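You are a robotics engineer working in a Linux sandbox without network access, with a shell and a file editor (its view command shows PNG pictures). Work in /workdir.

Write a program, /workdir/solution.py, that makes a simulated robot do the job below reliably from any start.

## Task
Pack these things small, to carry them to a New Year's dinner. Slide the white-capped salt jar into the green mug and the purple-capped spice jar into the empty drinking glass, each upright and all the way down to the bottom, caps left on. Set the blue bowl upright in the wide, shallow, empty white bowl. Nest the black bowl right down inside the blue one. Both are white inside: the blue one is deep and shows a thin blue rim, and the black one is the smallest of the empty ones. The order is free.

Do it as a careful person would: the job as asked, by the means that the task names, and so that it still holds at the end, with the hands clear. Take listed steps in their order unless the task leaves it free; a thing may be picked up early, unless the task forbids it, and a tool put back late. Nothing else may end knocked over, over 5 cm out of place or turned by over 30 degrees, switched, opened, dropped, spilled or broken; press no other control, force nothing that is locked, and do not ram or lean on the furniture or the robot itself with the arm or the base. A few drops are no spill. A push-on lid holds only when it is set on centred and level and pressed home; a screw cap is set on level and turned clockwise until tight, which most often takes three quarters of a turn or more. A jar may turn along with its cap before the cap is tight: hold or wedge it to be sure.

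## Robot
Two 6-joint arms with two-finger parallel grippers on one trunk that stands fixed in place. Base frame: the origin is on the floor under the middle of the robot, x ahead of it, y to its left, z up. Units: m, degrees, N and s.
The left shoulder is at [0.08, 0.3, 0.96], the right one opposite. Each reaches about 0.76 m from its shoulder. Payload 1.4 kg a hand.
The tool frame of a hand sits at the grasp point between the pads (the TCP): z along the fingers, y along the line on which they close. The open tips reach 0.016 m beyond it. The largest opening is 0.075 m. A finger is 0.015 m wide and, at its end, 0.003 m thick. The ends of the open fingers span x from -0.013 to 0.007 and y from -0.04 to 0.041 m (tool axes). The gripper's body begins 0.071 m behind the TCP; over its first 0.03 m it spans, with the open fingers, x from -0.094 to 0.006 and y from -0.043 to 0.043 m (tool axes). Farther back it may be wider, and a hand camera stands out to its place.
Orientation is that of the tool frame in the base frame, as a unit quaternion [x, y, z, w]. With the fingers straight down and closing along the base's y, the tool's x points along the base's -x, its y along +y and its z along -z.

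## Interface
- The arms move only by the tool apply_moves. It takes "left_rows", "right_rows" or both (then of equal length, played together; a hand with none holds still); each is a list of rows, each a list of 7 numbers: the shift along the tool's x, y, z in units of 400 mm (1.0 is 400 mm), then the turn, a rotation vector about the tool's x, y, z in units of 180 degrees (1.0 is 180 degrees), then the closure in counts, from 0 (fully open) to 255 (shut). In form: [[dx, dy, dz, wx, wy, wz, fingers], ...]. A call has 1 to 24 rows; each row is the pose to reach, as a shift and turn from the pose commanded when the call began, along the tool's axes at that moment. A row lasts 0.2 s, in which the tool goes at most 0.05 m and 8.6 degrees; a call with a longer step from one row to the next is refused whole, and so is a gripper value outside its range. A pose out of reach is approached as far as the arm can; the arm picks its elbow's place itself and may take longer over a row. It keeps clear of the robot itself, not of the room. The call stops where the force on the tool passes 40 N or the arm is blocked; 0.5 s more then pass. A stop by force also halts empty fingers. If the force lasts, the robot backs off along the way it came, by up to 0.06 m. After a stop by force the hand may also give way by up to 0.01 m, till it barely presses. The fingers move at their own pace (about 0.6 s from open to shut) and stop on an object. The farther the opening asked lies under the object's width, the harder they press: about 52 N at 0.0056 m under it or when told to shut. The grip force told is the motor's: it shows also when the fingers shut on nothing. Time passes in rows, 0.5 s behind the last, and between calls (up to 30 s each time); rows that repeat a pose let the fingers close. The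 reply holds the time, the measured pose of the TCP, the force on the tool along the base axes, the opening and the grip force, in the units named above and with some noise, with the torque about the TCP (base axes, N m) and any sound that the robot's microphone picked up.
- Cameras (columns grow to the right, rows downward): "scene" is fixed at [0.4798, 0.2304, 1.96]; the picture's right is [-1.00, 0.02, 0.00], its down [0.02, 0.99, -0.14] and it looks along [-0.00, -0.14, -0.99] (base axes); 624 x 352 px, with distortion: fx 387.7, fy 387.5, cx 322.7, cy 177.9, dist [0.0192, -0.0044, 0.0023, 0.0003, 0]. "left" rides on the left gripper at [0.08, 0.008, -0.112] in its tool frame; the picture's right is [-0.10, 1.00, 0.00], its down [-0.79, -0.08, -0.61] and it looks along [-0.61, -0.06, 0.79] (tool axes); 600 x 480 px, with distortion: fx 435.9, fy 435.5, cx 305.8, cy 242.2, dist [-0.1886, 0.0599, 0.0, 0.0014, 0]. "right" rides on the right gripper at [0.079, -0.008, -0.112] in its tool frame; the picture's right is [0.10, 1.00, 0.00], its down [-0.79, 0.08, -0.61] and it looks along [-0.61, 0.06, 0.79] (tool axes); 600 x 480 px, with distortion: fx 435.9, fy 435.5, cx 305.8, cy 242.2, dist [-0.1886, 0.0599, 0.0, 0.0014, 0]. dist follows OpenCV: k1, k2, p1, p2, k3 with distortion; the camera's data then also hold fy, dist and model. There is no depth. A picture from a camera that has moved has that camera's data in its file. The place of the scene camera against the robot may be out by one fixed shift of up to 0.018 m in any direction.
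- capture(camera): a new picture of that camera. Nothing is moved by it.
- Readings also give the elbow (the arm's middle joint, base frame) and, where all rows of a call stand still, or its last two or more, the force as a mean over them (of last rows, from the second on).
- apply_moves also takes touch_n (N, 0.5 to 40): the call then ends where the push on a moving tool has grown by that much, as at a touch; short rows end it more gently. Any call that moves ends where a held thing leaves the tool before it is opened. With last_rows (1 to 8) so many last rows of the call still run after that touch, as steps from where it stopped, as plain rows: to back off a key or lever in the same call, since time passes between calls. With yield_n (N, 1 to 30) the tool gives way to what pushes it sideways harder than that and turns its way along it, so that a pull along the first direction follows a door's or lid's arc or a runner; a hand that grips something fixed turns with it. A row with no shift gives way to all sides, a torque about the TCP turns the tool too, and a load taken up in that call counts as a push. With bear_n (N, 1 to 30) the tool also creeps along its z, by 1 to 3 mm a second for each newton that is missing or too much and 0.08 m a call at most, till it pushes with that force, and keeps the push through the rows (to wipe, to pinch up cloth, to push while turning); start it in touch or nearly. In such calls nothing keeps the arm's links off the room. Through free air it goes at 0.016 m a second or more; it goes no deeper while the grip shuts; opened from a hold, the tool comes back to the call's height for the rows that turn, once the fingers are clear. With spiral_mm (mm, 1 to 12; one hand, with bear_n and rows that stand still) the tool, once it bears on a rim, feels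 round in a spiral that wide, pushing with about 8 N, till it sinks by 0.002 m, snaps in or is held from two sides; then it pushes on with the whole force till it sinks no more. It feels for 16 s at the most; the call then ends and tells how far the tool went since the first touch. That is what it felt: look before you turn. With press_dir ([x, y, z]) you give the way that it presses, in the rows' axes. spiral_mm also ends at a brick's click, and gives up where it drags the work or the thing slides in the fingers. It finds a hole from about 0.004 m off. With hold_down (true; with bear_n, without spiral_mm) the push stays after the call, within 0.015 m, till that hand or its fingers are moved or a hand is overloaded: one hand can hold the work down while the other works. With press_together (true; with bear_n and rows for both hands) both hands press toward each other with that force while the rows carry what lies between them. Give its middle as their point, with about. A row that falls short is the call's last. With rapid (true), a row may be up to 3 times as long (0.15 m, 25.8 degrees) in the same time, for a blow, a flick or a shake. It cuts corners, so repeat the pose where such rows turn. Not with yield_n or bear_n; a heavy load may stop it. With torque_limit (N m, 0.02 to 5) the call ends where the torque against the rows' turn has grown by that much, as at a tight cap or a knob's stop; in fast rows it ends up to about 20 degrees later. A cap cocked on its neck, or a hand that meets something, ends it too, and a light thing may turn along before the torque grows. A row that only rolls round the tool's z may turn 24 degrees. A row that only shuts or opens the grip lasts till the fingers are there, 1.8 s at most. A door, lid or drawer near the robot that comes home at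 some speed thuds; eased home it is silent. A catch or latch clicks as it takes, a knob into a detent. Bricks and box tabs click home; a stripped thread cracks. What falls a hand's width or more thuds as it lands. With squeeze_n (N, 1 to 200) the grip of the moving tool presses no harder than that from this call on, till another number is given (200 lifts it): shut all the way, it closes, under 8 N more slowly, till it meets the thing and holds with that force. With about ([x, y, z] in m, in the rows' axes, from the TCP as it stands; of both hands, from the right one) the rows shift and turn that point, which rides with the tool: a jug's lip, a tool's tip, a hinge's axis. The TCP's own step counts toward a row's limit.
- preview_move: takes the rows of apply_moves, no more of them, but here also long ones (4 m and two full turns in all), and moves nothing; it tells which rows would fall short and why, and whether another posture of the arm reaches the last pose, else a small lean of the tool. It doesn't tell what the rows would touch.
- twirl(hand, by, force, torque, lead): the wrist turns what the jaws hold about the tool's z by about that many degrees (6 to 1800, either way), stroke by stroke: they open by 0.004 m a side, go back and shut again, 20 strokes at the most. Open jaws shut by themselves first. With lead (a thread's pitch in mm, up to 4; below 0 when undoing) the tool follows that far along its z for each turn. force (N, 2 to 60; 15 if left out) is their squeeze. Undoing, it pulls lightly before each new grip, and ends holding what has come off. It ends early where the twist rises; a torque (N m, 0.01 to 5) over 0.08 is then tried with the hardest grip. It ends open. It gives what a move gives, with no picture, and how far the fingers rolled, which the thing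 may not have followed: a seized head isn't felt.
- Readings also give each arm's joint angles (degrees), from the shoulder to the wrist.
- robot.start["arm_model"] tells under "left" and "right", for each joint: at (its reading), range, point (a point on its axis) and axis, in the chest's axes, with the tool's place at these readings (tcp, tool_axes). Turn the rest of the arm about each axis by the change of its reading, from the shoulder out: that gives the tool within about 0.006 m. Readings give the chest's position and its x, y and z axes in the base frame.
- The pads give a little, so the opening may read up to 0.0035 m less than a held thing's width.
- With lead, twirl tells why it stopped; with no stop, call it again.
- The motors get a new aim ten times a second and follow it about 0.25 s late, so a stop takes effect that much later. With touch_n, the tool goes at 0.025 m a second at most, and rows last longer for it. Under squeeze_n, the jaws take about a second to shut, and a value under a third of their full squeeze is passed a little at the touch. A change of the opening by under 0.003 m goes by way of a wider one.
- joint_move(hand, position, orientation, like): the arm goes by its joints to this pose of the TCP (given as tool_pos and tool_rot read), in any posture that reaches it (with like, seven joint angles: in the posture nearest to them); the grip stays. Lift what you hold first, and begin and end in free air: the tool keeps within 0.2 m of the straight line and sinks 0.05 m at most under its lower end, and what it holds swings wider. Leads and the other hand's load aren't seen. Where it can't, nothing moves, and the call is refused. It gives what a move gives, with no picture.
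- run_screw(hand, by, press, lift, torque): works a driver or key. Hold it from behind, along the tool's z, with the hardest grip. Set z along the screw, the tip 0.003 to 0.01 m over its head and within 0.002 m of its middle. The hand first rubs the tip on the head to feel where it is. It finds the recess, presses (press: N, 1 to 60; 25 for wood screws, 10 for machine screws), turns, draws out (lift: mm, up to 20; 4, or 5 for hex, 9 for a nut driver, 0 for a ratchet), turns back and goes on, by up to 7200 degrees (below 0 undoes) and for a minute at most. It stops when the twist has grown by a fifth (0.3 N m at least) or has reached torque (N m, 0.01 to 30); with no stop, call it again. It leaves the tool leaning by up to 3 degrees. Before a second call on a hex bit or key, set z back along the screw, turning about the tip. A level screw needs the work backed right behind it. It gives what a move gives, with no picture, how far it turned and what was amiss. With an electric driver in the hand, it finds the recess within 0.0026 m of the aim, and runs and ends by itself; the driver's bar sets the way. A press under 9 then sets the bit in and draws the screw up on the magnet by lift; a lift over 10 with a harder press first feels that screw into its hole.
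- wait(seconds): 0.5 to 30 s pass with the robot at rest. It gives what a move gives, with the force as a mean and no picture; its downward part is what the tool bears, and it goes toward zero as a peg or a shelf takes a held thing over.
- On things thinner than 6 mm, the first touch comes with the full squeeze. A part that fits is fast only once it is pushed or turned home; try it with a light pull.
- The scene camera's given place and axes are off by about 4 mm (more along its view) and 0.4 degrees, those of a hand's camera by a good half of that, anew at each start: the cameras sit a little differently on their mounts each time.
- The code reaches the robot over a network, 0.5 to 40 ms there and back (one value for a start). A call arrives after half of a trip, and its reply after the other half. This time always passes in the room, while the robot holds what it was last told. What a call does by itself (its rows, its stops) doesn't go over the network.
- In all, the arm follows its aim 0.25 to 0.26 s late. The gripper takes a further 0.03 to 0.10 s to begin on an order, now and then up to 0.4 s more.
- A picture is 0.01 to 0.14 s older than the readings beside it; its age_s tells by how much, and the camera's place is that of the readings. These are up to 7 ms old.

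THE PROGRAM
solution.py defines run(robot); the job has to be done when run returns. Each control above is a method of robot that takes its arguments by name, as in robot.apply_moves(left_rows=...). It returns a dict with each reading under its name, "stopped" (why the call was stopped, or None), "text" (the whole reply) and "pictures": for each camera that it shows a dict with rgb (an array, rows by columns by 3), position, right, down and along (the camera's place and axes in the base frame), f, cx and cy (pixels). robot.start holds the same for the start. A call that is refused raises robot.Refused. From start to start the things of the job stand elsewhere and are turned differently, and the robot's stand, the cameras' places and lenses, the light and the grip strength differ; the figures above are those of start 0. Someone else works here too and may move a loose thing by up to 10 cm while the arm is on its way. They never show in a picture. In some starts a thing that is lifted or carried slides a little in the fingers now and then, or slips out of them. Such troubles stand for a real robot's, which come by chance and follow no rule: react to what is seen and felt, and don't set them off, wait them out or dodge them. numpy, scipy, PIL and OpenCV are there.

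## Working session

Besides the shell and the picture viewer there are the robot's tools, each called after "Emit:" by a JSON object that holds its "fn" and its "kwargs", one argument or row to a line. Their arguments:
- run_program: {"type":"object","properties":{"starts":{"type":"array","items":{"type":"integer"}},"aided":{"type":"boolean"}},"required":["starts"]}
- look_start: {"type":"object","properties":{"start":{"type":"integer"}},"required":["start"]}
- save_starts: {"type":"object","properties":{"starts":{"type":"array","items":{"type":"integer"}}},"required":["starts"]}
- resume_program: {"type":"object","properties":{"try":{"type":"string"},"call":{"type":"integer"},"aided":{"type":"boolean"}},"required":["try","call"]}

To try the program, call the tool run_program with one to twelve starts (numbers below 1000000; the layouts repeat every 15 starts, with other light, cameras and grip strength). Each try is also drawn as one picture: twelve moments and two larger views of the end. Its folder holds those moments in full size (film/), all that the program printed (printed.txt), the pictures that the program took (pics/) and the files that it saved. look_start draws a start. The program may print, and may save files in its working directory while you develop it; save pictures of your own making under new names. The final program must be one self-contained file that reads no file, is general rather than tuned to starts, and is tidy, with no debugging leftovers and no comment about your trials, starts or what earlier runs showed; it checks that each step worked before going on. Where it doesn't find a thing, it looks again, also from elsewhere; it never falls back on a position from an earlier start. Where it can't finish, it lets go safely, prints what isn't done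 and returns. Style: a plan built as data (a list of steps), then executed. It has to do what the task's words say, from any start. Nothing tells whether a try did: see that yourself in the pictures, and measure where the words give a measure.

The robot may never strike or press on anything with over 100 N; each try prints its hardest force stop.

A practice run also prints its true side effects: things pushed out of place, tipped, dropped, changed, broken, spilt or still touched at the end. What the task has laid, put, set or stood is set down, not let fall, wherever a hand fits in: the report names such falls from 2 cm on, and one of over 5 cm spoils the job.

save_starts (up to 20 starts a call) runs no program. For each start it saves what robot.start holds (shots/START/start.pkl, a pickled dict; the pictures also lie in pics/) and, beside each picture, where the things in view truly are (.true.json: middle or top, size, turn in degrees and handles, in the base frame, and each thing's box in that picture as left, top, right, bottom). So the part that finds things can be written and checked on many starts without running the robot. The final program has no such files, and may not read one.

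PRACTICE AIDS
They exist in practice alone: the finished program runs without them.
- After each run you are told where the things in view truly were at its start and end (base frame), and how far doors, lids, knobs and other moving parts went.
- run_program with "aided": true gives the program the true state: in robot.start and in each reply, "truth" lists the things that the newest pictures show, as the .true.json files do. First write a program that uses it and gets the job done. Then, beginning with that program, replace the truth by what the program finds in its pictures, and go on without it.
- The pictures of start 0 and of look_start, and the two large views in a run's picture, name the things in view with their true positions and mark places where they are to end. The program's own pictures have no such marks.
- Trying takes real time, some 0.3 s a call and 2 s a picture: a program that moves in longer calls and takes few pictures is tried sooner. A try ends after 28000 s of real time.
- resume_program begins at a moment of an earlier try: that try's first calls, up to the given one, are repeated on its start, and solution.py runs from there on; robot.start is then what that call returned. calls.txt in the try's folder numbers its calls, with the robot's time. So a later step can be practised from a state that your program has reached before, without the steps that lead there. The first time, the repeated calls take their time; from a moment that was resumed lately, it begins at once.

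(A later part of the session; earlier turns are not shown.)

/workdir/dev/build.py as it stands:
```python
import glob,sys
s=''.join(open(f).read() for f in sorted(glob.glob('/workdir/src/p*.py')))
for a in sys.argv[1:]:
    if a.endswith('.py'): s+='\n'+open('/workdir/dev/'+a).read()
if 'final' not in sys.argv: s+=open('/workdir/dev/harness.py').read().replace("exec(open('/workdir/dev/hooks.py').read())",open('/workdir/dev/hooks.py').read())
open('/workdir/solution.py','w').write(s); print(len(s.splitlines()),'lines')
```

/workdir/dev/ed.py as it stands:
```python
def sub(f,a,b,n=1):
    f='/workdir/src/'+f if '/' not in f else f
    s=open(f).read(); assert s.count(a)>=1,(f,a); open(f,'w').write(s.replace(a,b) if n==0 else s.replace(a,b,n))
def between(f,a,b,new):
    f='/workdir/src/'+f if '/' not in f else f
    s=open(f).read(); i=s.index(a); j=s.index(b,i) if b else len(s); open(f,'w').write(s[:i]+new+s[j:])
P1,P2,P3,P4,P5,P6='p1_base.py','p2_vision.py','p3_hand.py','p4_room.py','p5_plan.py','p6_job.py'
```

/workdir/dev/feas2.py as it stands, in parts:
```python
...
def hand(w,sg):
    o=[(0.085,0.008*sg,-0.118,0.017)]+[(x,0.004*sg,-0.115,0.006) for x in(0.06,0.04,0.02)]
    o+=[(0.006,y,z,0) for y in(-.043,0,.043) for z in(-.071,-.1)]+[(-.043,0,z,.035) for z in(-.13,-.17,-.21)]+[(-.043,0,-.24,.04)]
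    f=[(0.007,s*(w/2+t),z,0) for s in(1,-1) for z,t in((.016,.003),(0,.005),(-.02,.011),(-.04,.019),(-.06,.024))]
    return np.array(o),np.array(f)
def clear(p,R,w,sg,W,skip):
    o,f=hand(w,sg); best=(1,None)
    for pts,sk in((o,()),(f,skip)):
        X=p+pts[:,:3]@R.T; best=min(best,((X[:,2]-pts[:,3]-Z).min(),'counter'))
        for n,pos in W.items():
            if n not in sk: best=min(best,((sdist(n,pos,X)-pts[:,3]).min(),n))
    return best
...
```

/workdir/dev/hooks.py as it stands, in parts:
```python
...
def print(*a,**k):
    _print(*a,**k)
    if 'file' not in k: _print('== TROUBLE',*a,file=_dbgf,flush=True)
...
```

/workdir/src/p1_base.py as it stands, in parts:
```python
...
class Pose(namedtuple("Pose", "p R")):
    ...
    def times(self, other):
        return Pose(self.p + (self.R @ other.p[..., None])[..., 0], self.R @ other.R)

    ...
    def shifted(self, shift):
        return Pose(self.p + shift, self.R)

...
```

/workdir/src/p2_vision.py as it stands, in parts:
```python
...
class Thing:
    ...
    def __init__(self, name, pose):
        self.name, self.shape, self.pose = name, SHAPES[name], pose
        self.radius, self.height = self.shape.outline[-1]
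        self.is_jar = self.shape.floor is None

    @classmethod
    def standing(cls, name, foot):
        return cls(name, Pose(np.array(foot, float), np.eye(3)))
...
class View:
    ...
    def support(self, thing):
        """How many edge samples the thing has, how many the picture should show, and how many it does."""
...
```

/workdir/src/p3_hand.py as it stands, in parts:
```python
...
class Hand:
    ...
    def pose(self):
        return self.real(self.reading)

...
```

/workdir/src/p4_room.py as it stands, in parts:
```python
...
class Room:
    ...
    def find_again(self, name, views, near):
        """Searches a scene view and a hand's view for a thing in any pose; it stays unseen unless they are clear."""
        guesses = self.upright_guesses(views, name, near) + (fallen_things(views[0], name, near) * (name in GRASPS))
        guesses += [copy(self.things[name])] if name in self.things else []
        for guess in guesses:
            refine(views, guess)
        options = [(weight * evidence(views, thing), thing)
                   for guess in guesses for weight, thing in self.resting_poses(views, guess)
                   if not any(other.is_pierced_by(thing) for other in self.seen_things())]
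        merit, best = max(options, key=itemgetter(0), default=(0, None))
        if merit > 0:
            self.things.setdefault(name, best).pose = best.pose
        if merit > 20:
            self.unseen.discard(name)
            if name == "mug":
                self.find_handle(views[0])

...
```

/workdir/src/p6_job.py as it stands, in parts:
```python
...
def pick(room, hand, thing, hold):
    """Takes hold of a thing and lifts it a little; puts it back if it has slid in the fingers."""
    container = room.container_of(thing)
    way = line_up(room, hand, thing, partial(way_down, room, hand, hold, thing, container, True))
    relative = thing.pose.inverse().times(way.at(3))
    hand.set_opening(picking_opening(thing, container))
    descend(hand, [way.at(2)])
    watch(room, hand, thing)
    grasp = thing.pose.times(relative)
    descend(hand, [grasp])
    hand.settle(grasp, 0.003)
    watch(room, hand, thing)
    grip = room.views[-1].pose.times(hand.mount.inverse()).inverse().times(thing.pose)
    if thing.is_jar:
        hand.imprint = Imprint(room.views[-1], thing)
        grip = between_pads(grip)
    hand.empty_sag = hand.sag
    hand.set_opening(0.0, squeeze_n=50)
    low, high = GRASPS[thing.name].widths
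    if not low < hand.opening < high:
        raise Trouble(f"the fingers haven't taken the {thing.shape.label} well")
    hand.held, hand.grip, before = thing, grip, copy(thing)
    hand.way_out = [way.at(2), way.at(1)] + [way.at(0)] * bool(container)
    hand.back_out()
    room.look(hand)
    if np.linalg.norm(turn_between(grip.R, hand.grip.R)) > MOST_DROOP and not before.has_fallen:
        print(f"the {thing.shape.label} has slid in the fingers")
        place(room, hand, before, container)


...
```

View /workdir/runs/037_start190/look349s.jpg

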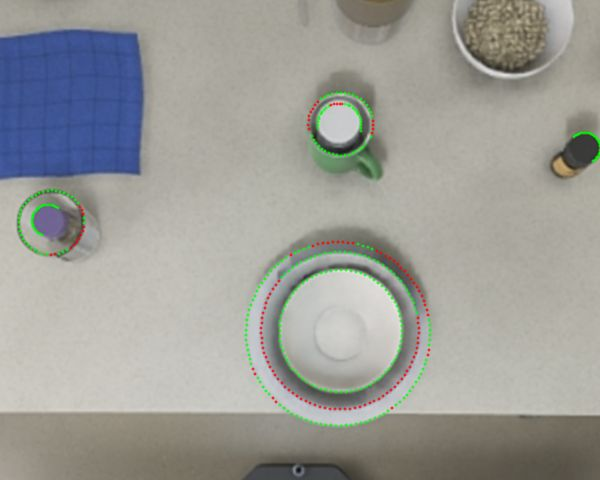

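```bash
cd /workdir && awk '/MOVE black/{f=1} /MOVE salt/{f=0} f' runs/037_start190/debug.txt | grep -E "MOVE|settled|squeeze|TROUBLE|^LOOK" | cut -c1-200 | head -50; echo; for r in runs/0{21,22,34}_*; do awk '/MOVE black/{f=1} /MOVE (salt|spice|blue)/{f=0} f' $r/debug.txt | grep squeeze_n | sed -E 's/.* w([0-9.]+) .*/\1/' | tr '\n' ' '; done
```

```text
MOVE black ('left', 'merit', 23, 'pitch', 9, 'blue', array([ 0.5 , -0.08,  0.94]), array([0., 0., 1.]))
LOOK   hand [-0.6 -0.2  0.3] blue[-1.9 -5.4  0.5] black[-0.6 -5.8  0.5]
    settled [-2.1  0.6 -1.4] [0.1 0.2 0. ] sag [ 0.2 -0.   0.6 -0.3 -0.4  0.6]
LOOK   hand [-0.5  0.2 -0.6] blue[-1.8 -5.2  0.5] black[-0.7 -5.5 -0.4]
LOOK   hand [ 0.  -0.4 -0.4] blue[-1.8 -5.5  0.4] black[-0.1 -5.9  0.1]
    settled [-0.5 -1.3  1.7] [-0.1 -0.  -0.4] sag [ 0.2 -0.3  0.8 -0.5 -0.3  0.5]
LOOK   hand [-0.8 -1.   0.4] blue[-1.8 -5.7  0.4] black[ 0.  -5.8  0.4]
  #163 l n2 t224 d[0. 0. 0.] p[445.3 142.9 980.9] F[-2.1, 0.2, 1.0] w8.8 g47.4 {'squeeze_n': 50}  
== TROUBLE the fingers haven't taken the black bowl well
    settled [ 0.2 -1.3 -0.5] [-0.2  0.2 -0.1] sag [ 0.2 -0.1  0.5 -0.4 -0.3  0.3]
LOOK  UNSEEN {'black'} blue[-1.8 -5.4  0.4] black[ 3.  -6.8  0.4]
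LOOK  UNSEEN {'black'} hand [0.3 0.3 0.9] blue[-2.1 -5.8  0.3] black[ 3.  -6.8  0.4]
MOVE black ('left', 'merit', 23, 'pitch', 9, 'blue', array([ 0.5 , -0.08,  0.94]), array([0., 0., 1.]))
LOOK   hand [ 0.1  0.5 -0.1] blue[-2.  -5.6  0.3] black[-0.7 -6.   0.4]
    settled [-0.6  0.4  3.8] [-0.4 -0.7  0.1] sag [ 0.3 -0.1  1.  -0.9 -0.6  0.4]
LOOK   hand [-0.   0.2 -0.7] blue[-1.8 -5.4  0.3] black[-0.4 -5.7  0.2]
LOOK   hand [ 0.3 -0.3 -0.5] blue[-1.8 -5.6  0.3] black[-0.  -6.   0.3]
    settled [-0.5 -2.   1.1] [ 0.2  0.5 -0.4] sag [ 0.3 -0.2  0.8 -0.6 -0.6  0.4]
LOOK   hand [-0.7 -0.8  0.2] blue[-1.8 -5.7  0.3] black[-0.1 -6.1  0.4]
  #193 l n2 t262 d[0. 0. 0.] p[449.2 148.1 990. ] F[-0.5, -0.4, 2.6] w3.4 g56.0 {'squeeze_n': 50}  
    settled [-0.1  0.1  1.7] [-0.4 -0.3 -0. ] sag [-0.1 -1.3 -0.8 -4.3  2.4  2.9]
LOOK   hand [-0.4  0.6 -1. ] grip [  8.2 -10.6   0.7] [ 5.5 -1.1 -5.8] score 0.70 blue[-1.9 -6.2  0.3] black[ 1.1 -5.2  0.5]tilt7.5/8
LOOK   hand [ 0.7  0.7 -0.2] grip [ 0. -0.  0.] [-0.  0. -0.] score 0.65 blue[-1.1 -4.6  0.3] black[ 0.2 -4.1  1. ]
    settled [-0.7  2.1 -2.9] [0.4 0.3 0.2] sag [-0.8 -1.3 -0.5 -4.2  2.4  2.9]
LOOK   hand [ 0.4  0.6 -1.8] grip [0. 0. 0.] [ 0.  0. -0.] score 0.66 blue[-1.4 -3.6  0.3] black[-0.  -4.5  1.1]
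    settled [-1.3  1.  -3. ] [ 0.8 -0.1 -0.1] sag [-0.6 -0.1  0.3 -0.3  1.6  1.9]
LOOK  UNSEEN {'black'} blue[-1.5 -5.3  0.3] black[-1.9 -5.5  0.8]tilt0.0/2
LOOK  UNSEEN {'black'} hand [-0.2 -0.2  0.4] blue[-1.6 -5.3  0.3] black[-1.9 -5.5  0.8]tilt0.0/2

4.5 5.3 5.6 5.6 4.8 4.3 5.4 5.0 3.8 3.2 4.7 3.4 5.7 4.3 4.9 4.6 3.8 5.1 5.3 5.6 5.1 5.3 3.2 3.2 4.2 3.6 5.3 5.5 3.2 
```

```bash
cd /workdir && python3 - <<'EOF'
exec(open('dev/ed.py').read())
sub(P2,"""        self.is_jar = self.shape.floor is None
""","""        self.is_jar = self.shape.floor is None
        # How much higher than planned it is taken, since a bowl's wall is thicker farther down.
        self.grip_rise = 0.0
""")
sub(P6,"""    grasp = thing.pose.times(relative)
""","""    grasp = thing.pose.times(relative).shifted(thing.grip_rise * thing.axis)
""")
sub(P6,"""    if not low < hand.opening < high:
        raise""","""    if not low < hand.opening < high:
        thing.grip_rise = min(thing.grip_rise + 0.002, 0.004) if hand.opening >= high else 0.0
        raise""")
sub(P4,"""        if merit > 20:
            self.unseen.discard(name)""","""        if merit > 20 and views[1].support(best).found >= 12:
            self.unseen.discard(name)""")
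sub(P4,"""it stays unseen unless they are clear.""","""it stays unseen unless both show it.""")
EOF
diff -r src dev/src_bak7; grep -h "   foot" runs/0{10,11,12,16,17,18,19,20,21,22,32,33,34,35,37}_*/debug.txt 2>/dev/null | grep -v UNSEEN | awk '{print $2, $(NF-1), $NF}' | tr -d "[]'),(" | awk '{split($3,a,"/"); if (a[1]<20) print}'
```

```text
diff -r src/p2_vision.py dev/src_bak7/p2_vision.py
75,76d74
<         # How much higher than planned it is taken, since a bowl's wall is thicker farther down.
<         self.grip_rise = 0.0
diff -r src/p4_room.py dev/src_bak7/p4_room.py
199c199
<         """Searches a scene view and a hand's view for a thing in any pose; it stays unseen unless both show it."""
---
>         """Searches a scene view and a hand's view for a thing in any pose; it stays unseen unless they are clear."""
210c210
<         if merit > 20 and views[1].support(best).found >= 12:
---
>         if merit > 20:
diff -r src/p6_job.py dev/src_bak7/p6_job.py
171c171
<     grasp = thing.pose.times(relative).shifted(thing.grip_rise * thing.axis)
---
>     grasp = thing.pose.times(relative)
183d182
<         thing.grip_rise = min(thing.grip_rise + 0.002, 0.004) if hand.opening >= high else 0.0
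 in None
 in None
 in None
 in None
salt 0/0 17/92
spice 70/93 0/0
salt 41/48 0/0
```

```bash
cd /workdir && python3 dev/build.py final && cp solution.py dev/final_v3.py && md5sum solution.py && python3 -m pyflakes solution.py 2>&1 | head; python3 -c "
import ast;ast.parse(open('/workdir/solution.py').read());print('ok')"; awk 'length>120' solution.py | wc -l; grep -n -i "debug\|truth\|open(" solution.py
```

```text
2014 lines
4569d531a9ba615beeab1ff7b4e04e2c  solution.py
python3.13: No module named pyflakes
ok
0
```

Emit:
{"fn": "run_program", "kwargs": {
  "starts": [198,199,200,201,202,203,204,205]
}}

```text
start 198: the program ran to its end; ended at 510 s after 381 calls; force stops 0; side effects: none; picture: runs/038_start198/film.png
truly, at the start (base frame, m): coarse salt jar middle [0.665, -0.19, 0.954], turned -90.0 degrees; mug middle [0.73, -0.005, 0.961], turned -76.0 degrees; garlic powder jar middle [0.679, 0.193, 0.957], turned -59.0 degrees; tumbler middle [0.641, 0.331, 0.96], turned -35.0 degrees; noodle bowl middle [0.473, -0.288, 0.956], turned 177.0 degrees; pasta bowl middle [0.506, 0.062, 0.936], turned 99.0 degrees; cereal bowl middle [0.493, 0.305, 0.948], turned -178.0 degrees; oven mode dial middle [0.367, -0.63, 0.812], turned to 0.0 degrees (shut 0.0, open 270.0); top drawer middle [0.628, -0.249, 0.784], slid to 0.0 (shut 0.0, open 0.475); pan cupboard door middle [0.429, 0.241, 0.513], turned to 0.0 degrees (shut 0.0, open 108.0); garlic powder cap middle [0.679, 0.193, 0.995], turned -59.0 degrees; coarse salt cap middle [0.665, -0.19, 0.989], turned -90.0 degrees; second drawer middle [0.628, -0.249, 0.639], slid to 0.0 (shut 0.0, open 0.475); rear left burner knob middle [0.719, -0.493, 0.925], turned to 0.0 degrees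 (shut 0.0, open 150.0)
truly, at the end (base frame, m): coarse salt jar middle [0.734, 0.013, 0.961], turned -68.0 degrees; mug middle [0.733, -0.006, 0.961], turned -76.0 degrees; garlic powder jar middle [0.646, 0.33, 0.969], turned -112.0 degrees; tumbler middle [0.641, 0.331, 0.96], turned -35.0 degrees; noodle bowl middle [0.502, 0.058, 0.963], turned -144.0 degrees; pasta bowl middle [0.506, 0.062, 0.936], turned 99.0 degrees; cereal bowl middle [0.505, 0.058, 0.972], turned 154.0 degrees; oven mode dial middle [0.367, -0.63, 0.812], turned to 0.0 degrees (shut 0.0, open 270.0)
truly, parts that move: oven mode dial turns from 0 (shut) to 270 (open) degrees: 0 at the start, 0 to 0 on the way, 0 at the end; top drawer slides from 0 (shut) to 475 (open) mm: 0 at the start, 0 to 0 on the way, 0 at the end; pan cupboard door turns from 0 (shut) to 108 (open) degrees: 0 at the start, 0 to 0 on the way, 0 at the end; second drawer slides from 0 (shut) to 475 (open) mm: 0 at the start, 0 to 0 on the way, 0 at the end; rear left burner knob turns from 0 (shut) to 150 (open) degrees: 0 at the start, 0 to 0 on the way, 0 at the end; pepper mill crank turns from 0 (shut) to 360 (open) degrees: 0 at the start, 0 to 0 on the way, 0 at the end; kitchen scale tare button slides from 0 (shut) to 2 (open) mm: -0 at the start, -0 to -0 on the way, -0 at the end; front left burner knob turns from 0 (shut) to 150 (open) degrees: 0 at the start, 0 to 0 on the way, 0 at the end
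left arm: the spice jar has slipped out
the salt jar isn't at its place
the blue bowl has moved
Not done: the blue bowl isn't seen in the white bowl.

start 199: the program ran to its end; ended at 377 s after 280 calls; force stops 0; side effects: none; picture: runs/038_start199/film.png
truly, at the start (base frame, m): coarse salt jar middle [0.665, -0.19, 0.954], turned -90.0 degrees; mug middle [0.74, -0.025, 0.961], turned 20.0 degrees; tumbler middle [0.653, 0.272, 0.96], turned -8.0 degrees; noodle bowl middle [0.503, -0.21, 0.956], turned 89.0 degrees; pasta bowl middle [0.504, 0.05, 0.936], turned -85.0 degrees; cereal bowl middle [0.494, 0.395, 0.948], turned 61.0 degrees; top drawer middle [0.628, -0.249, 0.784], slid to 0.0 (shut 0.0, open 0.475); oven mode dial middle [0.367, -0.63, 0.812], turned to 0.0 degrees (shut 0.0, open 270.0); coarse salt cap middle [0.665, -0.19, 0.989], turned -90.0 degrees; pan cupboard door middle [0.429, 0.241, 0.513], turned to 0.0 degrees (shut 0.0, open 108.0); second drawer middle [0.628, -0.249, 0.639], slid to 0.0 (shut 0.0, open 0.475); black pepper jar middle [0.725, -0.265, 0.957], turned -70.0 degrees; garlic powder cap middle [0.696, 0.172, 0.995], turned -131.0 degrees; black pepper cap middle [0.725, -0.265, 0.995], turned -70.0 degrees; teaspoon middle [0.545, -0.641, 0.921], turned -90.0 degrees
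truly, at the end (base frame, m): coarse salt jar middle [0.725, -0.031, 0.961], turned -70.0 degrees; mug middle [0.74, -0.024, 0.961], turned 21.0 degrees; garlic powder jar middle [0.66, 0.273, 0.969], turned -100.0 degrees; tumbler middle [0.653, 0.272, 0.96], turned -8.0 degrees; noodle bowl middle [0.503, 0.051, 0.963], turned 113.0 degrees; pasta bowl middle [0.504, 0.05, 0.936], turned -85.0 degrees; cereal bowl middle [0.505, 0.051, 0.972], turned 32.0 degrees; oven mode dial middle [0.367, -0.63, 0.812], turned to 0.0 degrees (shut 0.0, open 270.0)
truly, parts that move: top drawer slides from 0 (shut) to 475 (open) mm: 0 at the start, 0 to 0 on the way, 0 at the end; oven mode dial turns from 0 (shut) to 270 (open) degrees: 0 at the start, 0 to 0 on the way, 0 at the end; pan cupboard door turns from 0 (shut) to 108 (open) degrees: 0 at the start, 0 to 0 on the way, 0 at the end; second drawer slides from 0 (shut) to 475 (open) mm: 0 at the start, 0 to 0 on the way, 0 at the end; rear left burner knob turns from 0 (shut) to 150 (open) degrees: 0 at the start, 0 to 0 on the way, 0 at the end; pepper mill crank turns from 0 (shut) to 360 (open) degrees: 0 at the start, 0 to 0 on the way, 0 at the end; kitchen scale tare button slides from 0 (shut) to 2 (open) mm: -0 at the start, -0 to -0 on the way, -0 at the end; front left burner knob turns from 0 (shut) to 150 (open) degrees: 0 at the start, 0 to 0 on the way, 0 at the end
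the black bowl isn't at its place

start 200: the program ran to its end; ended at 385 s after 280 calls; force stops 0; side effects: serving bowl tipped; picture: runs/038_start200/film.png
truly, at the start (base frame, m): coarse salt jar middle [0.665, -0.09, 0.954], turned -90.0 degrees; mug middle [0.745, 0.132, 0.961], turned 98.0 degrees; garlic powder jar middle [0.706, 0.238, 0.957], turned -74.0 degrees; tumbler middle [0.643, 0.428, 0.96], turned 0.0 degrees; noodle bowl middle [0.496, -0.132, 0.956], turned 122.0 degrees; pasta bowl middle [0.53, 0.16, 0.936], turned -90.0 degrees; cereal bowl middle [0.493, 0.378, 0.948], turned -6.0 degrees; top drawer middle [0.628, -0.149, 0.784], slid to 0.0 (shut 0.0, open 0.475); pan cupboard door middle [0.429, 0.341, 0.513], turned to 0.0 degrees (shut 0.0, open 108.0); garlic powder cap middle [0.706, 0.238, 0.995], turned -74.0 degrees; rear left burner knob middle [0.719, -0.393, 0.925], turned to 0.0 degrees (shut 0.0, open 150.0); coarse salt cap middle [0.665, -0.09, 0.989], turned -90.0 degrees; second drawer middle [0.628, -0.149, 0.639], slid to 0.0 (shut 0.0, open 0.475); black pepper jar middle [0.725, -0.165, 0.957], turned -70.0 degrees
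truly, at the end (base frame, m): mug middle [0.744, 0.132, 0.961], turned 100.0 degrees; garlic powder jar middle [0.648, 0.429, 0.969], turned -98.0 degrees; tumbler middle [0.643, 0.428, 0.96], turned 0.0 degrees; noodle bowl middle [0.526, -0.043, 0.968], turned 100.0 degrees; pasta bowl middle [0.53, 0.16, 0.936], turned -90.0 degrees; cereal bowl middle [0.493, 0.378, 0.948], turned -6.0 degrees; teaspoon middle [0.545, -0.541, 0.921], turned -90.0 degrees; rice glass middle [0.54, -0.65, 0.96], turned -90.0 degrees; garlic powder cap middle [0.648, 0.429, 1.007], turned -98.0 degrees
truly, parts that move: top drawer slides from 0 (shut) to 475 (open) mm: 0 at the start, 0 to 0 on the way, 0 at the end; pan cupboard door turns from 0 (shut) to 108 (open) degrees: 0 at the start, 0 to 0 on the way, 0 at the end; rear left burner knob turns from 0 (shut) to 150 (open) degrees: 0 at the start, 0 to 0 on the way, 0 at the end; second drawer slides from 0 (shut) to 475 (open) mm: 0 at the start, 0 to 0 on the way, 0 at the end; oven mode dial turns from 0 (shut) to 270 (open) degrees: 0 at the start, 0 to 0 on the way, 0 at the end; pepper mill crank turns from 0 (shut) to 360 (open) degrees: 0 at the start, 0 to 0 on the way, 0 at the end; kitchen scale tare button slides from 0 (shut) to 2 (open) mm: -0 at the start, -0 to -0 on the way, -0 at the end; front left burner knob turns from 0 (shut) to 150 (open) degrees: 0 at the start, 0 to 0 on the way, 0 at the end
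left arm: the spice jar has slipped out
left arm: the blue bowl has slipped out
Not done: the blue bowl isn't seen in the white bowl.
Not done: the black bowl isn't seen in the blue bowl.

start 201: the program ran to its end; ended at 605 s after 444 calls; force stops 0; side effects: none; picture: runs/038_start201/film.png
truly, at the start (base frame, m): coarse salt jar middle [0.665, -0.09, 0.954], turned -90.0 degrees; mug middle [0.724, 0.025, 0.961], turned 7.0 degrees; garlic powder jar middle [0.708, 0.246, 0.957], turned -89.0 degrees; tumbler middle [0.635, 0.395, 0.96], turned -104.0 degrees; noodle bowl middle [0.505, -0.159, 0.956], turned 80.0 degrees; pasta bowl middle [0.491, 0.187, 0.936], turned 92.0 degrees; cereal bowl middle [0.469, 0.425, 0.948], turned 70.0 degrees; oven mode dial middle [0.367, -0.53, 0.812], turned to 0.0 degrees (shut 0.0, open 270.0); teaspoon middle [0.545, -0.541, 0.921], turned -90.0 degrees; top drawer middle [0.628, -0.149, 0.784], slid to 0.0 (shut 0.0, open 0.475); pan cupboard door middle [0.429, 0.341, 0.513], turned to 0.0 degrees (shut 0.0, open 108.0); garlic powder cap middle [0.708, 0.246, 0.995], turned -89.0 degrees; rice glass middle [0.54, -0.65, 0.96], turned -90.0 degrees; rear left burner knob middle [0.719, -0.393, 0.925], turned to 0.0 degrees (shut 0.0, open 150.0); coarse salt cap middle [0.665, -0.09, 0.989], turned -90.0 degrees; second drawer middle [0.628, -0.149, 0.639], slid to 0.0 (shut 0.0, open 0.475)
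truly, at the end (base frame, m): coarse salt jar middle [0.707, 0.021, 0.961], turned -66.0 degrees; mug middle [0.724, 0.025, 0.961], turned 7.0 degrees; garlic powder jar middle [0.632, 0.398, 0.969], turned -31.0 degrees; tumbler middle [0.634, 0.395, 0.96], turned -105.0 degrees; noodle bowl middle [0.504, 0.197, 0.963], turned 85.0 degrees; pasta bowl middle [0.491, 0.187, 0.936], turned 92.0 degrees; cereal bowl middle [0.504, 0.197, 0.971], turned 26.0 degrees; oven mode dial middle [0.367, -0.53, 0.812], turned to 0.0 degrees (shut 0.0, open 270.0); teaspoon middle [0.545, -0.541, 0.921], turned -90.0 degrees; rice glass middle [0.54, -0.65, 0.96], turned -90.0 degrees; garlic powder cap middle [0.632, 0.398, 1.007], turned -31.0 degrees
truly, parts that move: oven mode dial turns from 0 (shut) to 270 (open) degrees: 0 at the start, 0 to 0 on the way, 0 at the end; top drawer slides from 0 (shut) to 475 (open) mm: 0 at the start, 0 to 0 on the way, 0 at the end; pan cupboard door turns from 0 (shut) to 108 (open) degrees: 0 at the start, 0 to 0 on the way, 0 at the end; rear left burner knob turns from 0 (shut) to 150 (open) degrees: 0 at the start, 0 to 0 on the way, 0 at the end; second drawer slides from 0 (shut) to 475 (open) mm: 0 at the start, 0 to 0 on the way, 0 at the end; pepper mill crank turns from 0 (shut) to 360 (open) degrees: 0 at the start, 0 to 0 on the way, 0 at the end; kitchen scale tare button slides from 0 (shut) to 2 (open) mm: -0 at the start, -0 to -0 on the way, -0 at the end; front left burner knob turns from 0 (shut) to 150 (open) degrees: 0 at the start, 0 to 0 on the way, 0 at the end
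the blue bowl isn't at its place
the blue bowl isn't at its place
the blue bowl isn't at its place
the black bowl isn't at its place
the blue bowl isn't at its place
the blue bowl isn't at its place
the blue bowl isn't at its place
the black bowl has moved

start 202: the program ran to its end; ended at 332 s after 248 calls; force stops 0; side effects: none; picture: runs/038_start202/film.png
truly, at the start (base frame, m): coarse salt jar middle [0.615, -0.09, 0.954], turned -90.0 degrees; mug middle [0.687, 0.036, 0.961], turned 136.0 degrees; garlic powder jar middle [0.657, 0.209, 0.957], turned -126.0 degrees; tumbler middle [0.6, 0.41, 0.96], turned -90.0 degrees; noodle bowl middle [0.458, -0.129, 0.956], turned -173.0 degrees; pasta bowl middle [0.48, 0.16, 0.936], turned -90.0 degrees; cereal bowl middle [0.454, 0.467, 0.948], turned 173.0 degrees; oven mode dial middle [0.317, -0.53, 0.812], turned to 0.0 degrees (shut 0.0, open 270.0); teaspoon middle [0.495, -0.541, 0.921], turned -90.0 degrees; rice glass middle [0.49, -0.65, 0.96], turned -90.0 degrees; top drawer middle [0.578, -0.149, 0.784], slid to 0.0 (shut 0.0, open 0.475); rear left burner knob middle [0.669, -0.393, 0.925], turned to 0.0 degrees (shut 0.0, open 150.0); pan cupboard door middle [0.379, 0.341, 0.513], turned to 0.0 degrees (shut 0.0, open 108.0); front left burner knob middle [0.669, -0.493, 0.925], turned to 0.0 degrees (shut 0.0, open 150.0); garlic powder cap middle [0.657, 0.209, 0.995], turned -126.0 degrees; second drawer middle [0.578, -0.149, 0.639], slid to 0.0 (shut 0.0, open 0.475)
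truly, at the end (base frame, m): coarse salt jar middle [0.722, -0.053, 0.961], turned -90.0 degrees; mug middle [0.709, -0.042, 0.961], turned 139.0 degrees; garlic powder jar middle [0.597, 0.408, 0.969], turned -60.0 degrees; tumbler middle [0.6, 0.41, 0.96], turned -90.0 degrees; noodle bowl middle [0.479, 0.164, 0.963], turned -144.0 degrees; pasta bowl middle [0.48, 0.16, 0.936], turned -90.0 degrees; cereal bowl middle [0.479, 0.163, 0.973], turned 127.0 degrees; oven mode dial middle [0.317, -0.53, 0.812], turned to 0.0 degrees (shut 0.0, open 270.0); teaspoon middle [0.495, -0.541, 0.921], turned -90.0 degrees; rice glass middle [0.49, -0.65, 0.96], turned -90.0 degrees; garlic powder cap middle [0.597, 0.408, 1.007], turned -60.0 degrees
truly, parts that move: oven mode dial turns from 0 (shut) to 270 (open) degrees: 0 at the start, 0 to 0 on the way, 0 at the end; top drawer slides from 0 (shut) to 475 (open) mm: 0 at the start, 0 to 0 on the way, 0 at the end; rear left burner knob turns from 0 (shut) to 150 (open) degrees: 0 at the start, 0 to 0 on the way, 0 at the end; pan cupboard door turns from 0 (shut) to 108 (open) degrees: 0 at the start, 0 to 0 on the way, 0 at the end; front left burner knob turns from 0 (shut) to 150 (open) degrees: 0 at the start, 0 to 0 on the way, 0 at the end; second drawer slides from 0 (shut) to 475 (open) mm: 0 at the start, 0 to 0 on the way, 0 at the end; pepper mill crank turns from 0 (shut) to 360 (open) degrees: 0 at the start, 0 to 0 on the way, 0 at the end; kitchen scale tare button slides from 0 (shut) to 2 (open) mm: -0 at the start, -0 to -0 on the way, -0 at the end

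start 203: the program ran to its end; ended at 450 s after 328 calls; force stops 0; side effects: none; picture: runs/038_start203/film.png
truly, at the start (base frame, m): coarse salt jar middle [0.665, -0.19, 0.954], turned -90.0 degrees; mug middle [0.747, 0.005, 0.961], turned -85.0 degrees; garlic powder jar middle [0.694, 0.152, 0.957], turned 136.0 degrees; tumbler middle [0.653, 0.353, 0.96], turned -9.0 degrees; noodle bowl middle [0.472, -0.196, 0.956], turned -2.0 degrees; pasta bowl middle [0.519, 0.042, 0.936], turned 93.0 degrees; cereal bowl middle [0.496, 0.359, 0.948], turned 96.0 degrees; top drawer middle [0.628, -0.249, 0.784], slid to 0.0 (shut 0.0, open 0.475); oven mode dial middle [0.367, -0.63, 0.812], turned to 0.0 degrees (shut 0.0, open 270.0); coarse salt cap middle [0.665, -0.19, 0.989], turned -90.0 degrees; pan cupboard door middle [0.429, 0.241, 0.513], turned to 0.0 degrees (shut 0.0, open 108.0); second drawer middle [0.628, -0.249, 0.639], slid to 0.0 (shut 0.0, open 0.475); black pepper jar middle [0.725, -0.265, 0.957], turned -70.0 degrees; garlic powder cap middle [0.694, 0.152, 0.995], turned 136.0 degrees; black pepper cap middle [0.725, -0.265, 0.995], turned -70.0 degrees; teaspoon middle [0.545, -0.641, 0.921], turned -90.0 degrees
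truly, at the end (base frame, m): coarse salt jar middle [0.749, 0.024, 0.961], turned -88.0 degrees; mug middle [0.747, 0.006, 0.961], turned -82.0 degrees; garlic powder jar middle [0.656, 0.354, 0.969], turned -155.0 degrees; tumbler middle [0.653, 0.353, 0.96], turned -9.0 degrees; noodle bowl middle [0.52, 0.038, 0.963], turned 24.0 degrees; pasta bowl middle [0.519, 0.042, 0.936], turned 93.0 degrees; cereal bowl middle [0.521, 0.037, 0.973], turned 54.0 degrees; oven mode dial middle [0.367, -0.63, 0.812], turned to 0.0 degrees (shut 0.0, open 270.0)
truly, parts that move: top drawer slides from 0 (shut) to 475 (open) mm: 0 at the start, 0 to 0 on the way, 0 at the end; oven mode dial turns from 0 (shut) to 270 (open) degrees: 0 at the start, 0 to 0 on the way, 0 at the end; pan cupboard door turns from 0 (shut) to 108 (open) degrees: 0 at the start, 0 to 0 on the way, 0 at the end; second drawer slides from 0 (shut) to 475 (open) mm: 0 at the start, 0 to 0 on the way, 0 at the end; pepper mill crank turns from 0 (shut) to 360 (open) degrees: 0 at the start, 0 to 0 on the way, 0 at the end; rear left burner knob turns from 0 (shut) to 150 (open) degrees: 0 at the start, 0 to 0 on the way, 0 at the end; kitchen scale tare button slides from 0 (shut) to 2 (open) mm: -0 at the start, -0 to -0 on the way, -0 at the end; front left burner knob turns from 0 (shut) to 150 (open) degrees: 0 at the start, 0 to 0 on the way, 0 at the end
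the fingers haven't taken the black bowl well

start 204: the program ran to its end; ended at 346 s after 255 calls; force stops 0; side effects: none; picture: runs/038_start204/film.png
truly, at the start (base frame, m): coarse salt jar middle [0.665, -0.29, 0.954], turned -90.0 degrees; mug middle [0.731, -0.075, 0.961], turned 101.0 degrees; garlic powder jar middle [0.682, 0.127, 0.957], turned -19.0 degrees; tumbler middle [0.65, 0.284, 0.96], turned -8.0 degrees; noodle bowl middle [0.52, -0.319, 0.956], turned -179.0 degrees; pasta bowl middle [0.53, -0.04, 0.936], turned -90.0 degrees; cereal bowl middle [0.464, 0.219, 0.948], turned 10.0 degrees; top drawer middle [0.628, -0.349, 0.784], slid to 0.0 (shut 0.0, open 0.475); coarse salt cap middle [0.665, -0.29, 0.989], turned -90.0 degrees; second drawer middle [0.628, -0.349, 0.639], slid to 0.0 (shut 0.0, open 0.475); pan cupboard door middle [0.429, 0.141, 0.513], turned to 0.0 degrees (shut 0.0, open 108.0); black pepper jar middle [0.725, -0.365, 0.957], turned -70.0 degrees; garlic powder cap middle [0.682, 0.127, 0.995], turned -19.0 degrees; black pepper cap middle [0.725, -0.365, 0.995], turned -70.0 degrees
truly, at the end (base frame, m): coarse salt jar middle [0.739, -0.088, 0.961], turned -50.0 degrees; mug middle [0.731, -0.074, 0.961], turned 103.0 degrees; garlic powder jar middle [0.65, 0.283, 0.969], turned -42.0 degrees; tumbler middle [0.65, 0.284, 0.96], turned -8.0 degrees; noodle bowl middle [0.528, -0.036, 0.963], turned -151.0 degrees; pasta bowl middle [0.53, -0.04, 0.936], turned -90.0 degrees; cereal bowl middle [0.529, -0.038, 0.973], turned -45.0 degrees
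truly, parts that move: top drawer slides from 0 (shut) to 475 (open) mm: 0 at the start, 0 to 0 on the way, 0 at the end; second drawer slides from 0 (shut) to 475 (open) mm: 0 at the start, 0 to 0 on the way, 0 at the end; pan cupboard door turns from 0 (shut) to 108 (open) degrees: 0 at the start, 0 to 0 on the way, 0 at the end; pepper mill crank turns from 0 (shut) to 360 (open) degrees: 0 at the start, 0 to 0 on the way, 0 at the end; rear left burner knob turns from 0 (shut) to 150 (open) degrees: 0 at the start, 0 to 0 on the way, 0 at the end; kitchen scale tare button slides from 0 (shut) to 2 (open) mm: -0 at the start, -0 to -0 on the way, -0 at the end; dial turns from 0 (shut) to 355 (open) degrees: 0 at the start, 0 to 0 on the way, 0 at the end

start 205: the program ran to its end; ended at 415 s after 314 calls; force stops 0; side effects: none; picture: runs/038_start205/film.png
truly, at the start (base frame, m): coarse salt jar middle [0.665, -0.29, 0.954], turned -90.0 degrees; mug middle [0.733, -0.082, 0.961], turned -140.0 degrees; garlic powder jar middle [0.682, 0.142, 0.957], turned 171.0 degrees; tumbler middle [0.631, 0.275, 0.96], turned -4.0 degrees; noodle bowl middle [0.501, -0.382, 0.956], turned -83.0 degrees; pasta bowl middle [0.502, -0.07, 0.936], turned -82.0 degrees; cereal bowl middle [0.48, 0.21, 0.948], turned 109.0 degrees; top drawer middle [0.628, -0.349, 0.784], slid to 0.0 (shut 0.0, open 0.475); coarse salt cap middle [0.665, -0.29, 0.989], turned -90.0 degrees; second drawer middle [0.628, -0.349, 0.639], slid to 0.0 (shut 0.0, open 0.475); garlic powder cap middle [0.682, 0.142, 0.995], turned 171.0 degrees; pan cupboard door middle [0.429, 0.141, 0.513], turned to 0.0 degrees (shut 0.0, open 108.0); black pepper jar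 middle [0.725, -0.365, 0.957], turned -70.0 degrees; black pepper cap middle [0.725, -0.365, 0.995], turned -70.0 degrees
truly, at the end (base frame, m): coarse salt jar middle [0.751, -0.066, 0.961], turned -55.0 degrees; mug middle [0.734, -0.082, 0.961], turned -140.0 degrees; garlic powder jar middle [0.631, 0.276, 0.969], turned 130.0 degrees; tumbler middle [0.631, 0.275, 0.96], turned -3.0 degrees; noodle bowl middle [0.501, -0.07, 0.963], turned -47.0 degrees; pasta bowl middle [0.502, -0.07, 0.936], turned -82.0 degrees; cereal bowl middle [0.499, -0.071, 0.973], turned 60.0 degrees
truly, parts that move: top drawer slides from 0 (shut) to 475 (open) mm: 0 at the start, 0 to 0 on the way, 0 at the end; second drawer slides from 0 (shut) to 475 (open) mm: 0 at the start, 0 to 0 on the way, 0 at the end; pan cupboard door turns from 0 (shut) to 108 (open) degrees: 0 at the start, 0 to 0 on the way, 0 at the end; rear left burner knob turns from 0 (shut) to 150 (open) degrees: 0 at the start, 0 to 0 on the way, 0 at the end; pepper mill crank turns from 0 (shut) to 360 (open) degrees: 0 at the start, 0 to 0 on the way, 0 at the end; kitchen scale tare button slides from 0 (shut) to 2 (open) mm: -0 at the start, -0 to -0 on the way, -0 at the end; oven mode dial turns from 0 (shut) to 270 (open) degrees: 0 at the start, 0 to 0 on the way, 0 at the end; dial turns from 0 (shut) to 355 (open) degrees: 0 at the start, 0 to 0 on the way, 0 at the end
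the fingers haven't taken the black bowl well
the fingers haven't taken the black bowl well
```

View /workdir/runs/038_start200/film.png

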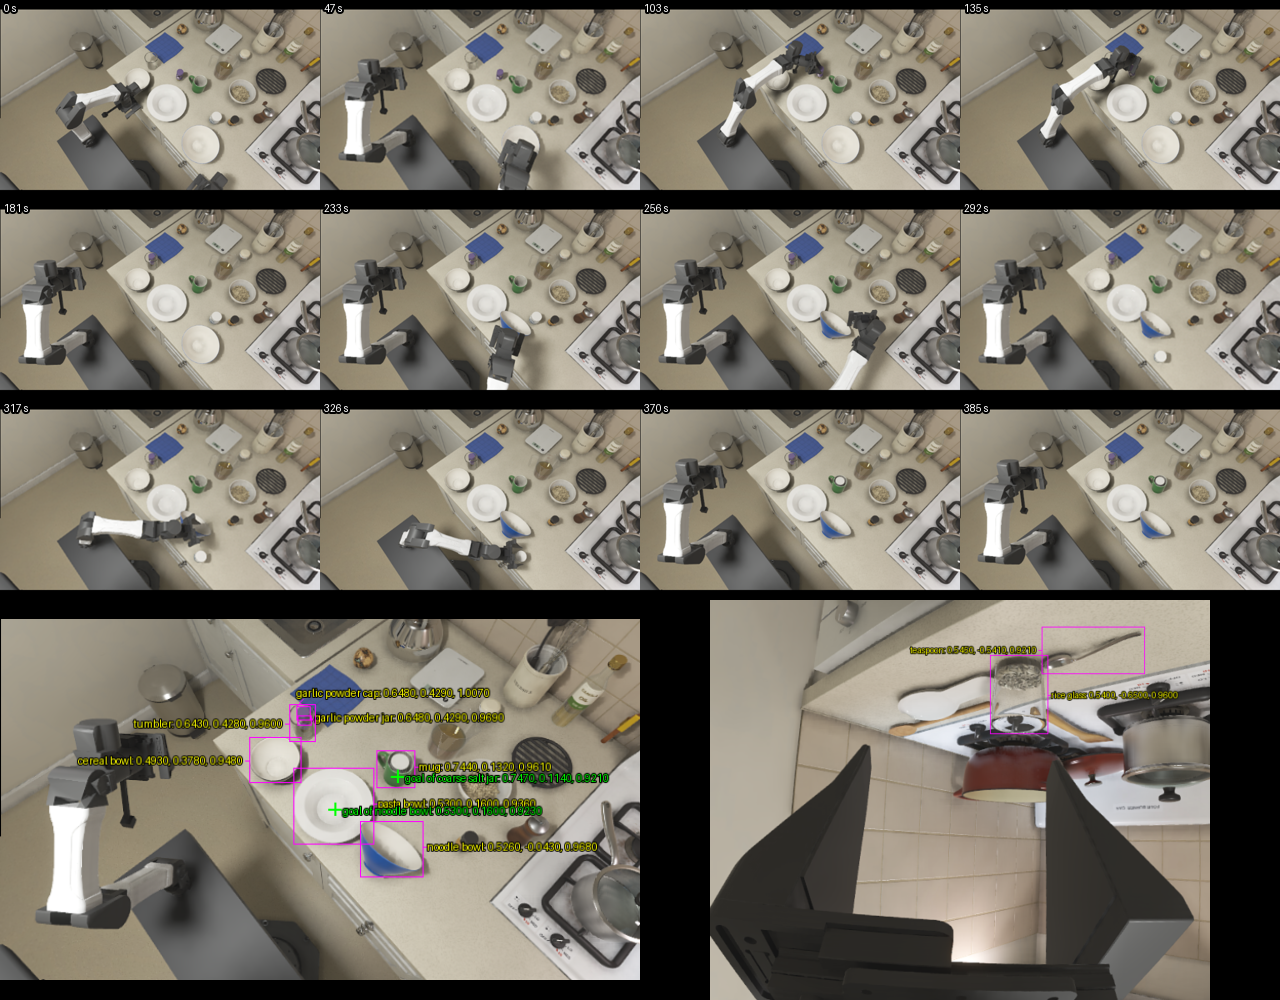

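```bash
cd /workdir; ls runs/038_start200 runs/038_start200/pics | tr '\n' ' '; cat runs/038_start200/printed.txt; grep -n "" runs/038_start200/calls.txt | sed -n 120,215p | cut -c1-200; cat dev/replay.py
```

```text
runs/038_start200: calls.txt film film.png pics printed.txt solution.py  runs/038_start200/pics: 000_left.json 000_left.png 000_right.json 000_right.png 000_scene.json 000_scene.png 009_scene.json 009_scene.png 012_left.json 012_left.png 016_left.json 016_left.png 020_left.json 020_left.png 023_left.json 023_left.png 027_left.json 027_left.png 031_left.json 031_left.png 038_right.json 038_right.png 042_right.json 042_right.png 046_right.json 046_right.png 049_right.json 049_right.png 053_right.json 053_right.png 058_scene.json 058_scene.png 061_scene.json 061_scene.png 062_left.json 062_left.png 065_scene.json 065_scene.png 066_left.json 066_left.png 069_scene.json 069_scene.png 070_left.json 070_left.png 074_scene.json 074_scene.png 075_left.json 075_left.png 077_scene.json 077_scene.png 078_left.json 078_left.png 081_scene.json 081_scene.png 082_left.json 082_left.png 092_scene.json 092_scene.png 093_scene.json 093_scene.png 096_scene.json 096_scene.png 097_left.json 097_left.png 103_scene.json 103_scene.png 104_left.json 104_left.png 106_scene.json 106_scene.png 107_left.json 107_left.png 111_scene.json 111_scene.png 112_left.json 112_left.png 116_scene.json 116_scene.png 117_left.json 117_left.png 121_scene.json 121_scene.png 122_left.json 122_left.png 124_scene.json 124_scene.png 125_left.json 125_left.png 129_scene.json 129_scene.png 130_left.json 130_left.png 148_scene.json 148_scene.png 149_scene.json 149_scene.png 152_scene.json 152_scene.png 153_left.json 153_left.png 159_scene.json 159_scene.png 160_left.json 160_left.png 163_scene.json 163_scene.png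 164_left.json 164_left.png 168_scene.json 168_scene.png 169_left.json 169_left.png 171_scene.json 171_scene.png 172_left.json 172_left.png 178_scene.json 178_scene.png 179_left.json 179_left.png 188_scene.json 188_scene.png 189_scene.json 189_scene.png 192_scene.json 192_scene.png 193_right.json 193_right.png 199_scene.json 199_scene.png 200_right.json 200_right.png 202_scene.json 202_scene.png 203_right.json 203_right.png 206_scene.json 206_scene.png 207_right.json 207_right.png 211_scene.json 211_scene.png 212_right.json 212_right.png 214_scene.json 214_scene.png 215_right.json 215_right.png 219_scene.json 219_scene.png 220_right.json 220_right.png 222_scene.json 222_scene.png 223_right.json 223_right.png 226_scene.json 226_scene.png 227_right.json 227_right.png 240_scene.json 240_scene.png 241_scene.json 241_scene.png 244_scene.json 244_scene.png 245_right.json 245_right.png 251_scene.json 251_scene.png 252_left.json 252_left.png 255_scene.json 255_scene.png 256_left.json 256_left.png 260_scene.json 260_scene.png 261_left.json 261_left.png 263_scene.json 263_scene.png 264_left.json 264_left.png 268_scene.json 268_scene.png 269_left.json 269_left.png 271_scene.json 271_scene.png 272_left.json 272_left.png 277_scene.json 277_scene.png 278_left.json 278_left.png 295_scene.json 295_scene.png 296_scene.json 296_scene.png 299_scene.json 299_scene.png 300_left.json 300_left.png left arm: the spice jar has slipped out
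left arm: the blue bowl has slipped out
Not done: the blue bowl isn't seen in the white bowl.
Not done: the black bowl isn't seen in the blue bowl.
120:120 165.6 s apply_moves
121:121 166.9 s apply_moves
122:122 168.7 s apply_moves
123:123 169.8 s apply_moves
124:124 171.0 s apply_moves
125:125 174.1 s apply_moves
126:126 175.2 s apply_moves
127:127 176.3 s apply_moves
128:128 177.3 s apply_moves
129:129 180.4 s apply_moves
130:130 181.3 s apply_moves
131:131 181.4 s capture
132:132 181.4 s capture
133:133 184.0 s apply_moves
134:134 184.9 s apply_moves
135:135 185.0 s capture
136:136 185.0 s capture
137:137 191.1 s apply_moves
138:138 193.6 s apply_moves
139:139 194.5 s apply_moves
140:140 198.7 s apply_moves
141:141 198.7 s capture
142:142 198.7 s capture
143:143 200.6 s apply_moves
144:144 201.7 s apply_moves
145:145 201.7 s capture
146:146 201.7 s capture
147:147 202.9 s apply_moves
148:148 204.4 s apply_moves
149:149 205.9 s apply_moves
150:150 206.0 s capture
151:151 206.0 s capture
152:152 207.7 s apply_moves
153:153 207.8 s capture
154:154 207.8 s capture
155:155 209.3 s apply_moves
156:156 211.1 s apply_moves
157:157 212.6 s apply_moves
158:158 213.9 s apply_moves
159:159 215.2 s apply_moves
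160:160 215.2 s capture
161:161 215.3 s capture
162:162 217.9 s apply_moves
163:163 219.1 s apply_moves
164:164 221.0 s apply_moves
165:165 224.8 s apply_moves
166:166 226.9 s apply_moves
167:167 227.8 s apply_moves
168:168 228.8 s apply_moves
169:169 228.8 s capture
170:170 228.9 s capture
171:171 232.4 s apply_moves
172:172 233.4 s apply_moves
173:173 233.4 s capture
174:174 233.4 s capture
175:175 238.3 s apply_moves
176:176 241.9 s apply_moves
177:177 242.9 s apply_moves
178:178 251.0 s apply_moves
179:179 251.0 s capture
180:180 251.1 s capture
181:181 252.8 s apply_moves
182:182 252.8 s capture
183:183 252.9 s capture
184:184 254.7 s apply_moves
185:185 255.8 s apply_moves
186:186 255.8 s capture
187:187 255.8 s capture
188:188 257.2 s apply_moves
189:189 258.9 s apply_moves
190:190 260.4 s apply_moves
191:191 260.4 s capture
192:192 260.4 s capture
193:193 262.3 s apply_moves
194:194 262.4 s capture
195:195 262.4 s capture
196:196 264.4 s apply_moves
197:197 266.3 s apply_moves
198:198 267.6 s apply_moves
199:199 267.6 s capture
200:200 267.7 s capture
201:201 271.6 s apply_moves
202:202 271.6 s capture
203:203 271.7 s capture
204:204 274.3 s apply_moves
205:205 275.5 s apply_moves
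206:206 275.5 s capture
207:207 275.5 s capture
208:208 277.7 s apply_moves
209:209 279.2 s apply_moves
210:210 280.4 s apply_moves
211:211 282.5 s apply_moves
212:212 283.8 s apply_moves
213:213 284.9 s apply_moves
214:214 287.2 s apply_moves
215:215 288.4 s apply_moves
"""Loads a try's log with its pictures put back in."""
import pickle,glob,cv2,os
def load(run):
    D=pickle.load(open(f'/workdir/runs/{run}/log.pkl','rb')); F={c:sorted(glob.glob(f'/workdir/runs/{run}/pics/*_{c}.png'))[1:] for c in('scene','left','right')}
    for n,kw,d in D['log']:
        for c,p in (d.get('pictures') or {}).items(): p['file']=F[c].pop(0) if F[c] else None
    return D
def pic(D,call):
    (c,p),=D['log'][call-1][2]['pictures'].items(); p=dict(p); p['rgb']=cv2.imread(p['file'])[...,::-1]; return c,p
if __name__=='__main__':
    import sys; D=load(sys.argv[1]); print(' '.join(pic(D,int(c))[1]['file'] for c in sys.argv[2:]))
class End(BaseException): pass
class Replay:
    class Refused(Exception): pass
    def __init__(s,run,upto=10**9): s.D=load(run); s.start=s.D['start']; s.i=0; s.upto=min(upto,len(s.D['log']))
    def next(s,name):
        if s.i>=s.upto: raise End()
        n,kw,d=s.D['log'][s.i]; s.i+=1
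        if n!=name: print('replay differs at',s.i,n,name); raise End()
        if n=='capture': c,p=pic(s.D,s.i); d={**d,'pictures':{c:p}}
        return d
    def apply_moves(s,**k): return s.next('apply_moves')
    def capture(s,**k): return s.next('capture')
    def wait(s,**k): return s.next('wait')
def rerun(run,upto=10**9,src=None):
    """Runs a try's own program on its log; returns its globals and the Room."""
    os.makedirs('/tmp/rp',exist_ok=True); os.chdir('/tmp/rp'); G={}
    exec(compile(open(src or f'/workdir/runs/{run}/solution.py').read(),'sol','exec'),G); rooms=[]; init=G['Room'].__init__
    def grab(self,*a): rooms.append(self); init(self,*a)
    G['Room'].__init__=grab
    try: G['run'](Replay(run,upto))
    except End: pass
    return G,rooms[0]
```

```bash
cd /workdir && python3 dev/build.py
```

```text
2136 lines
```

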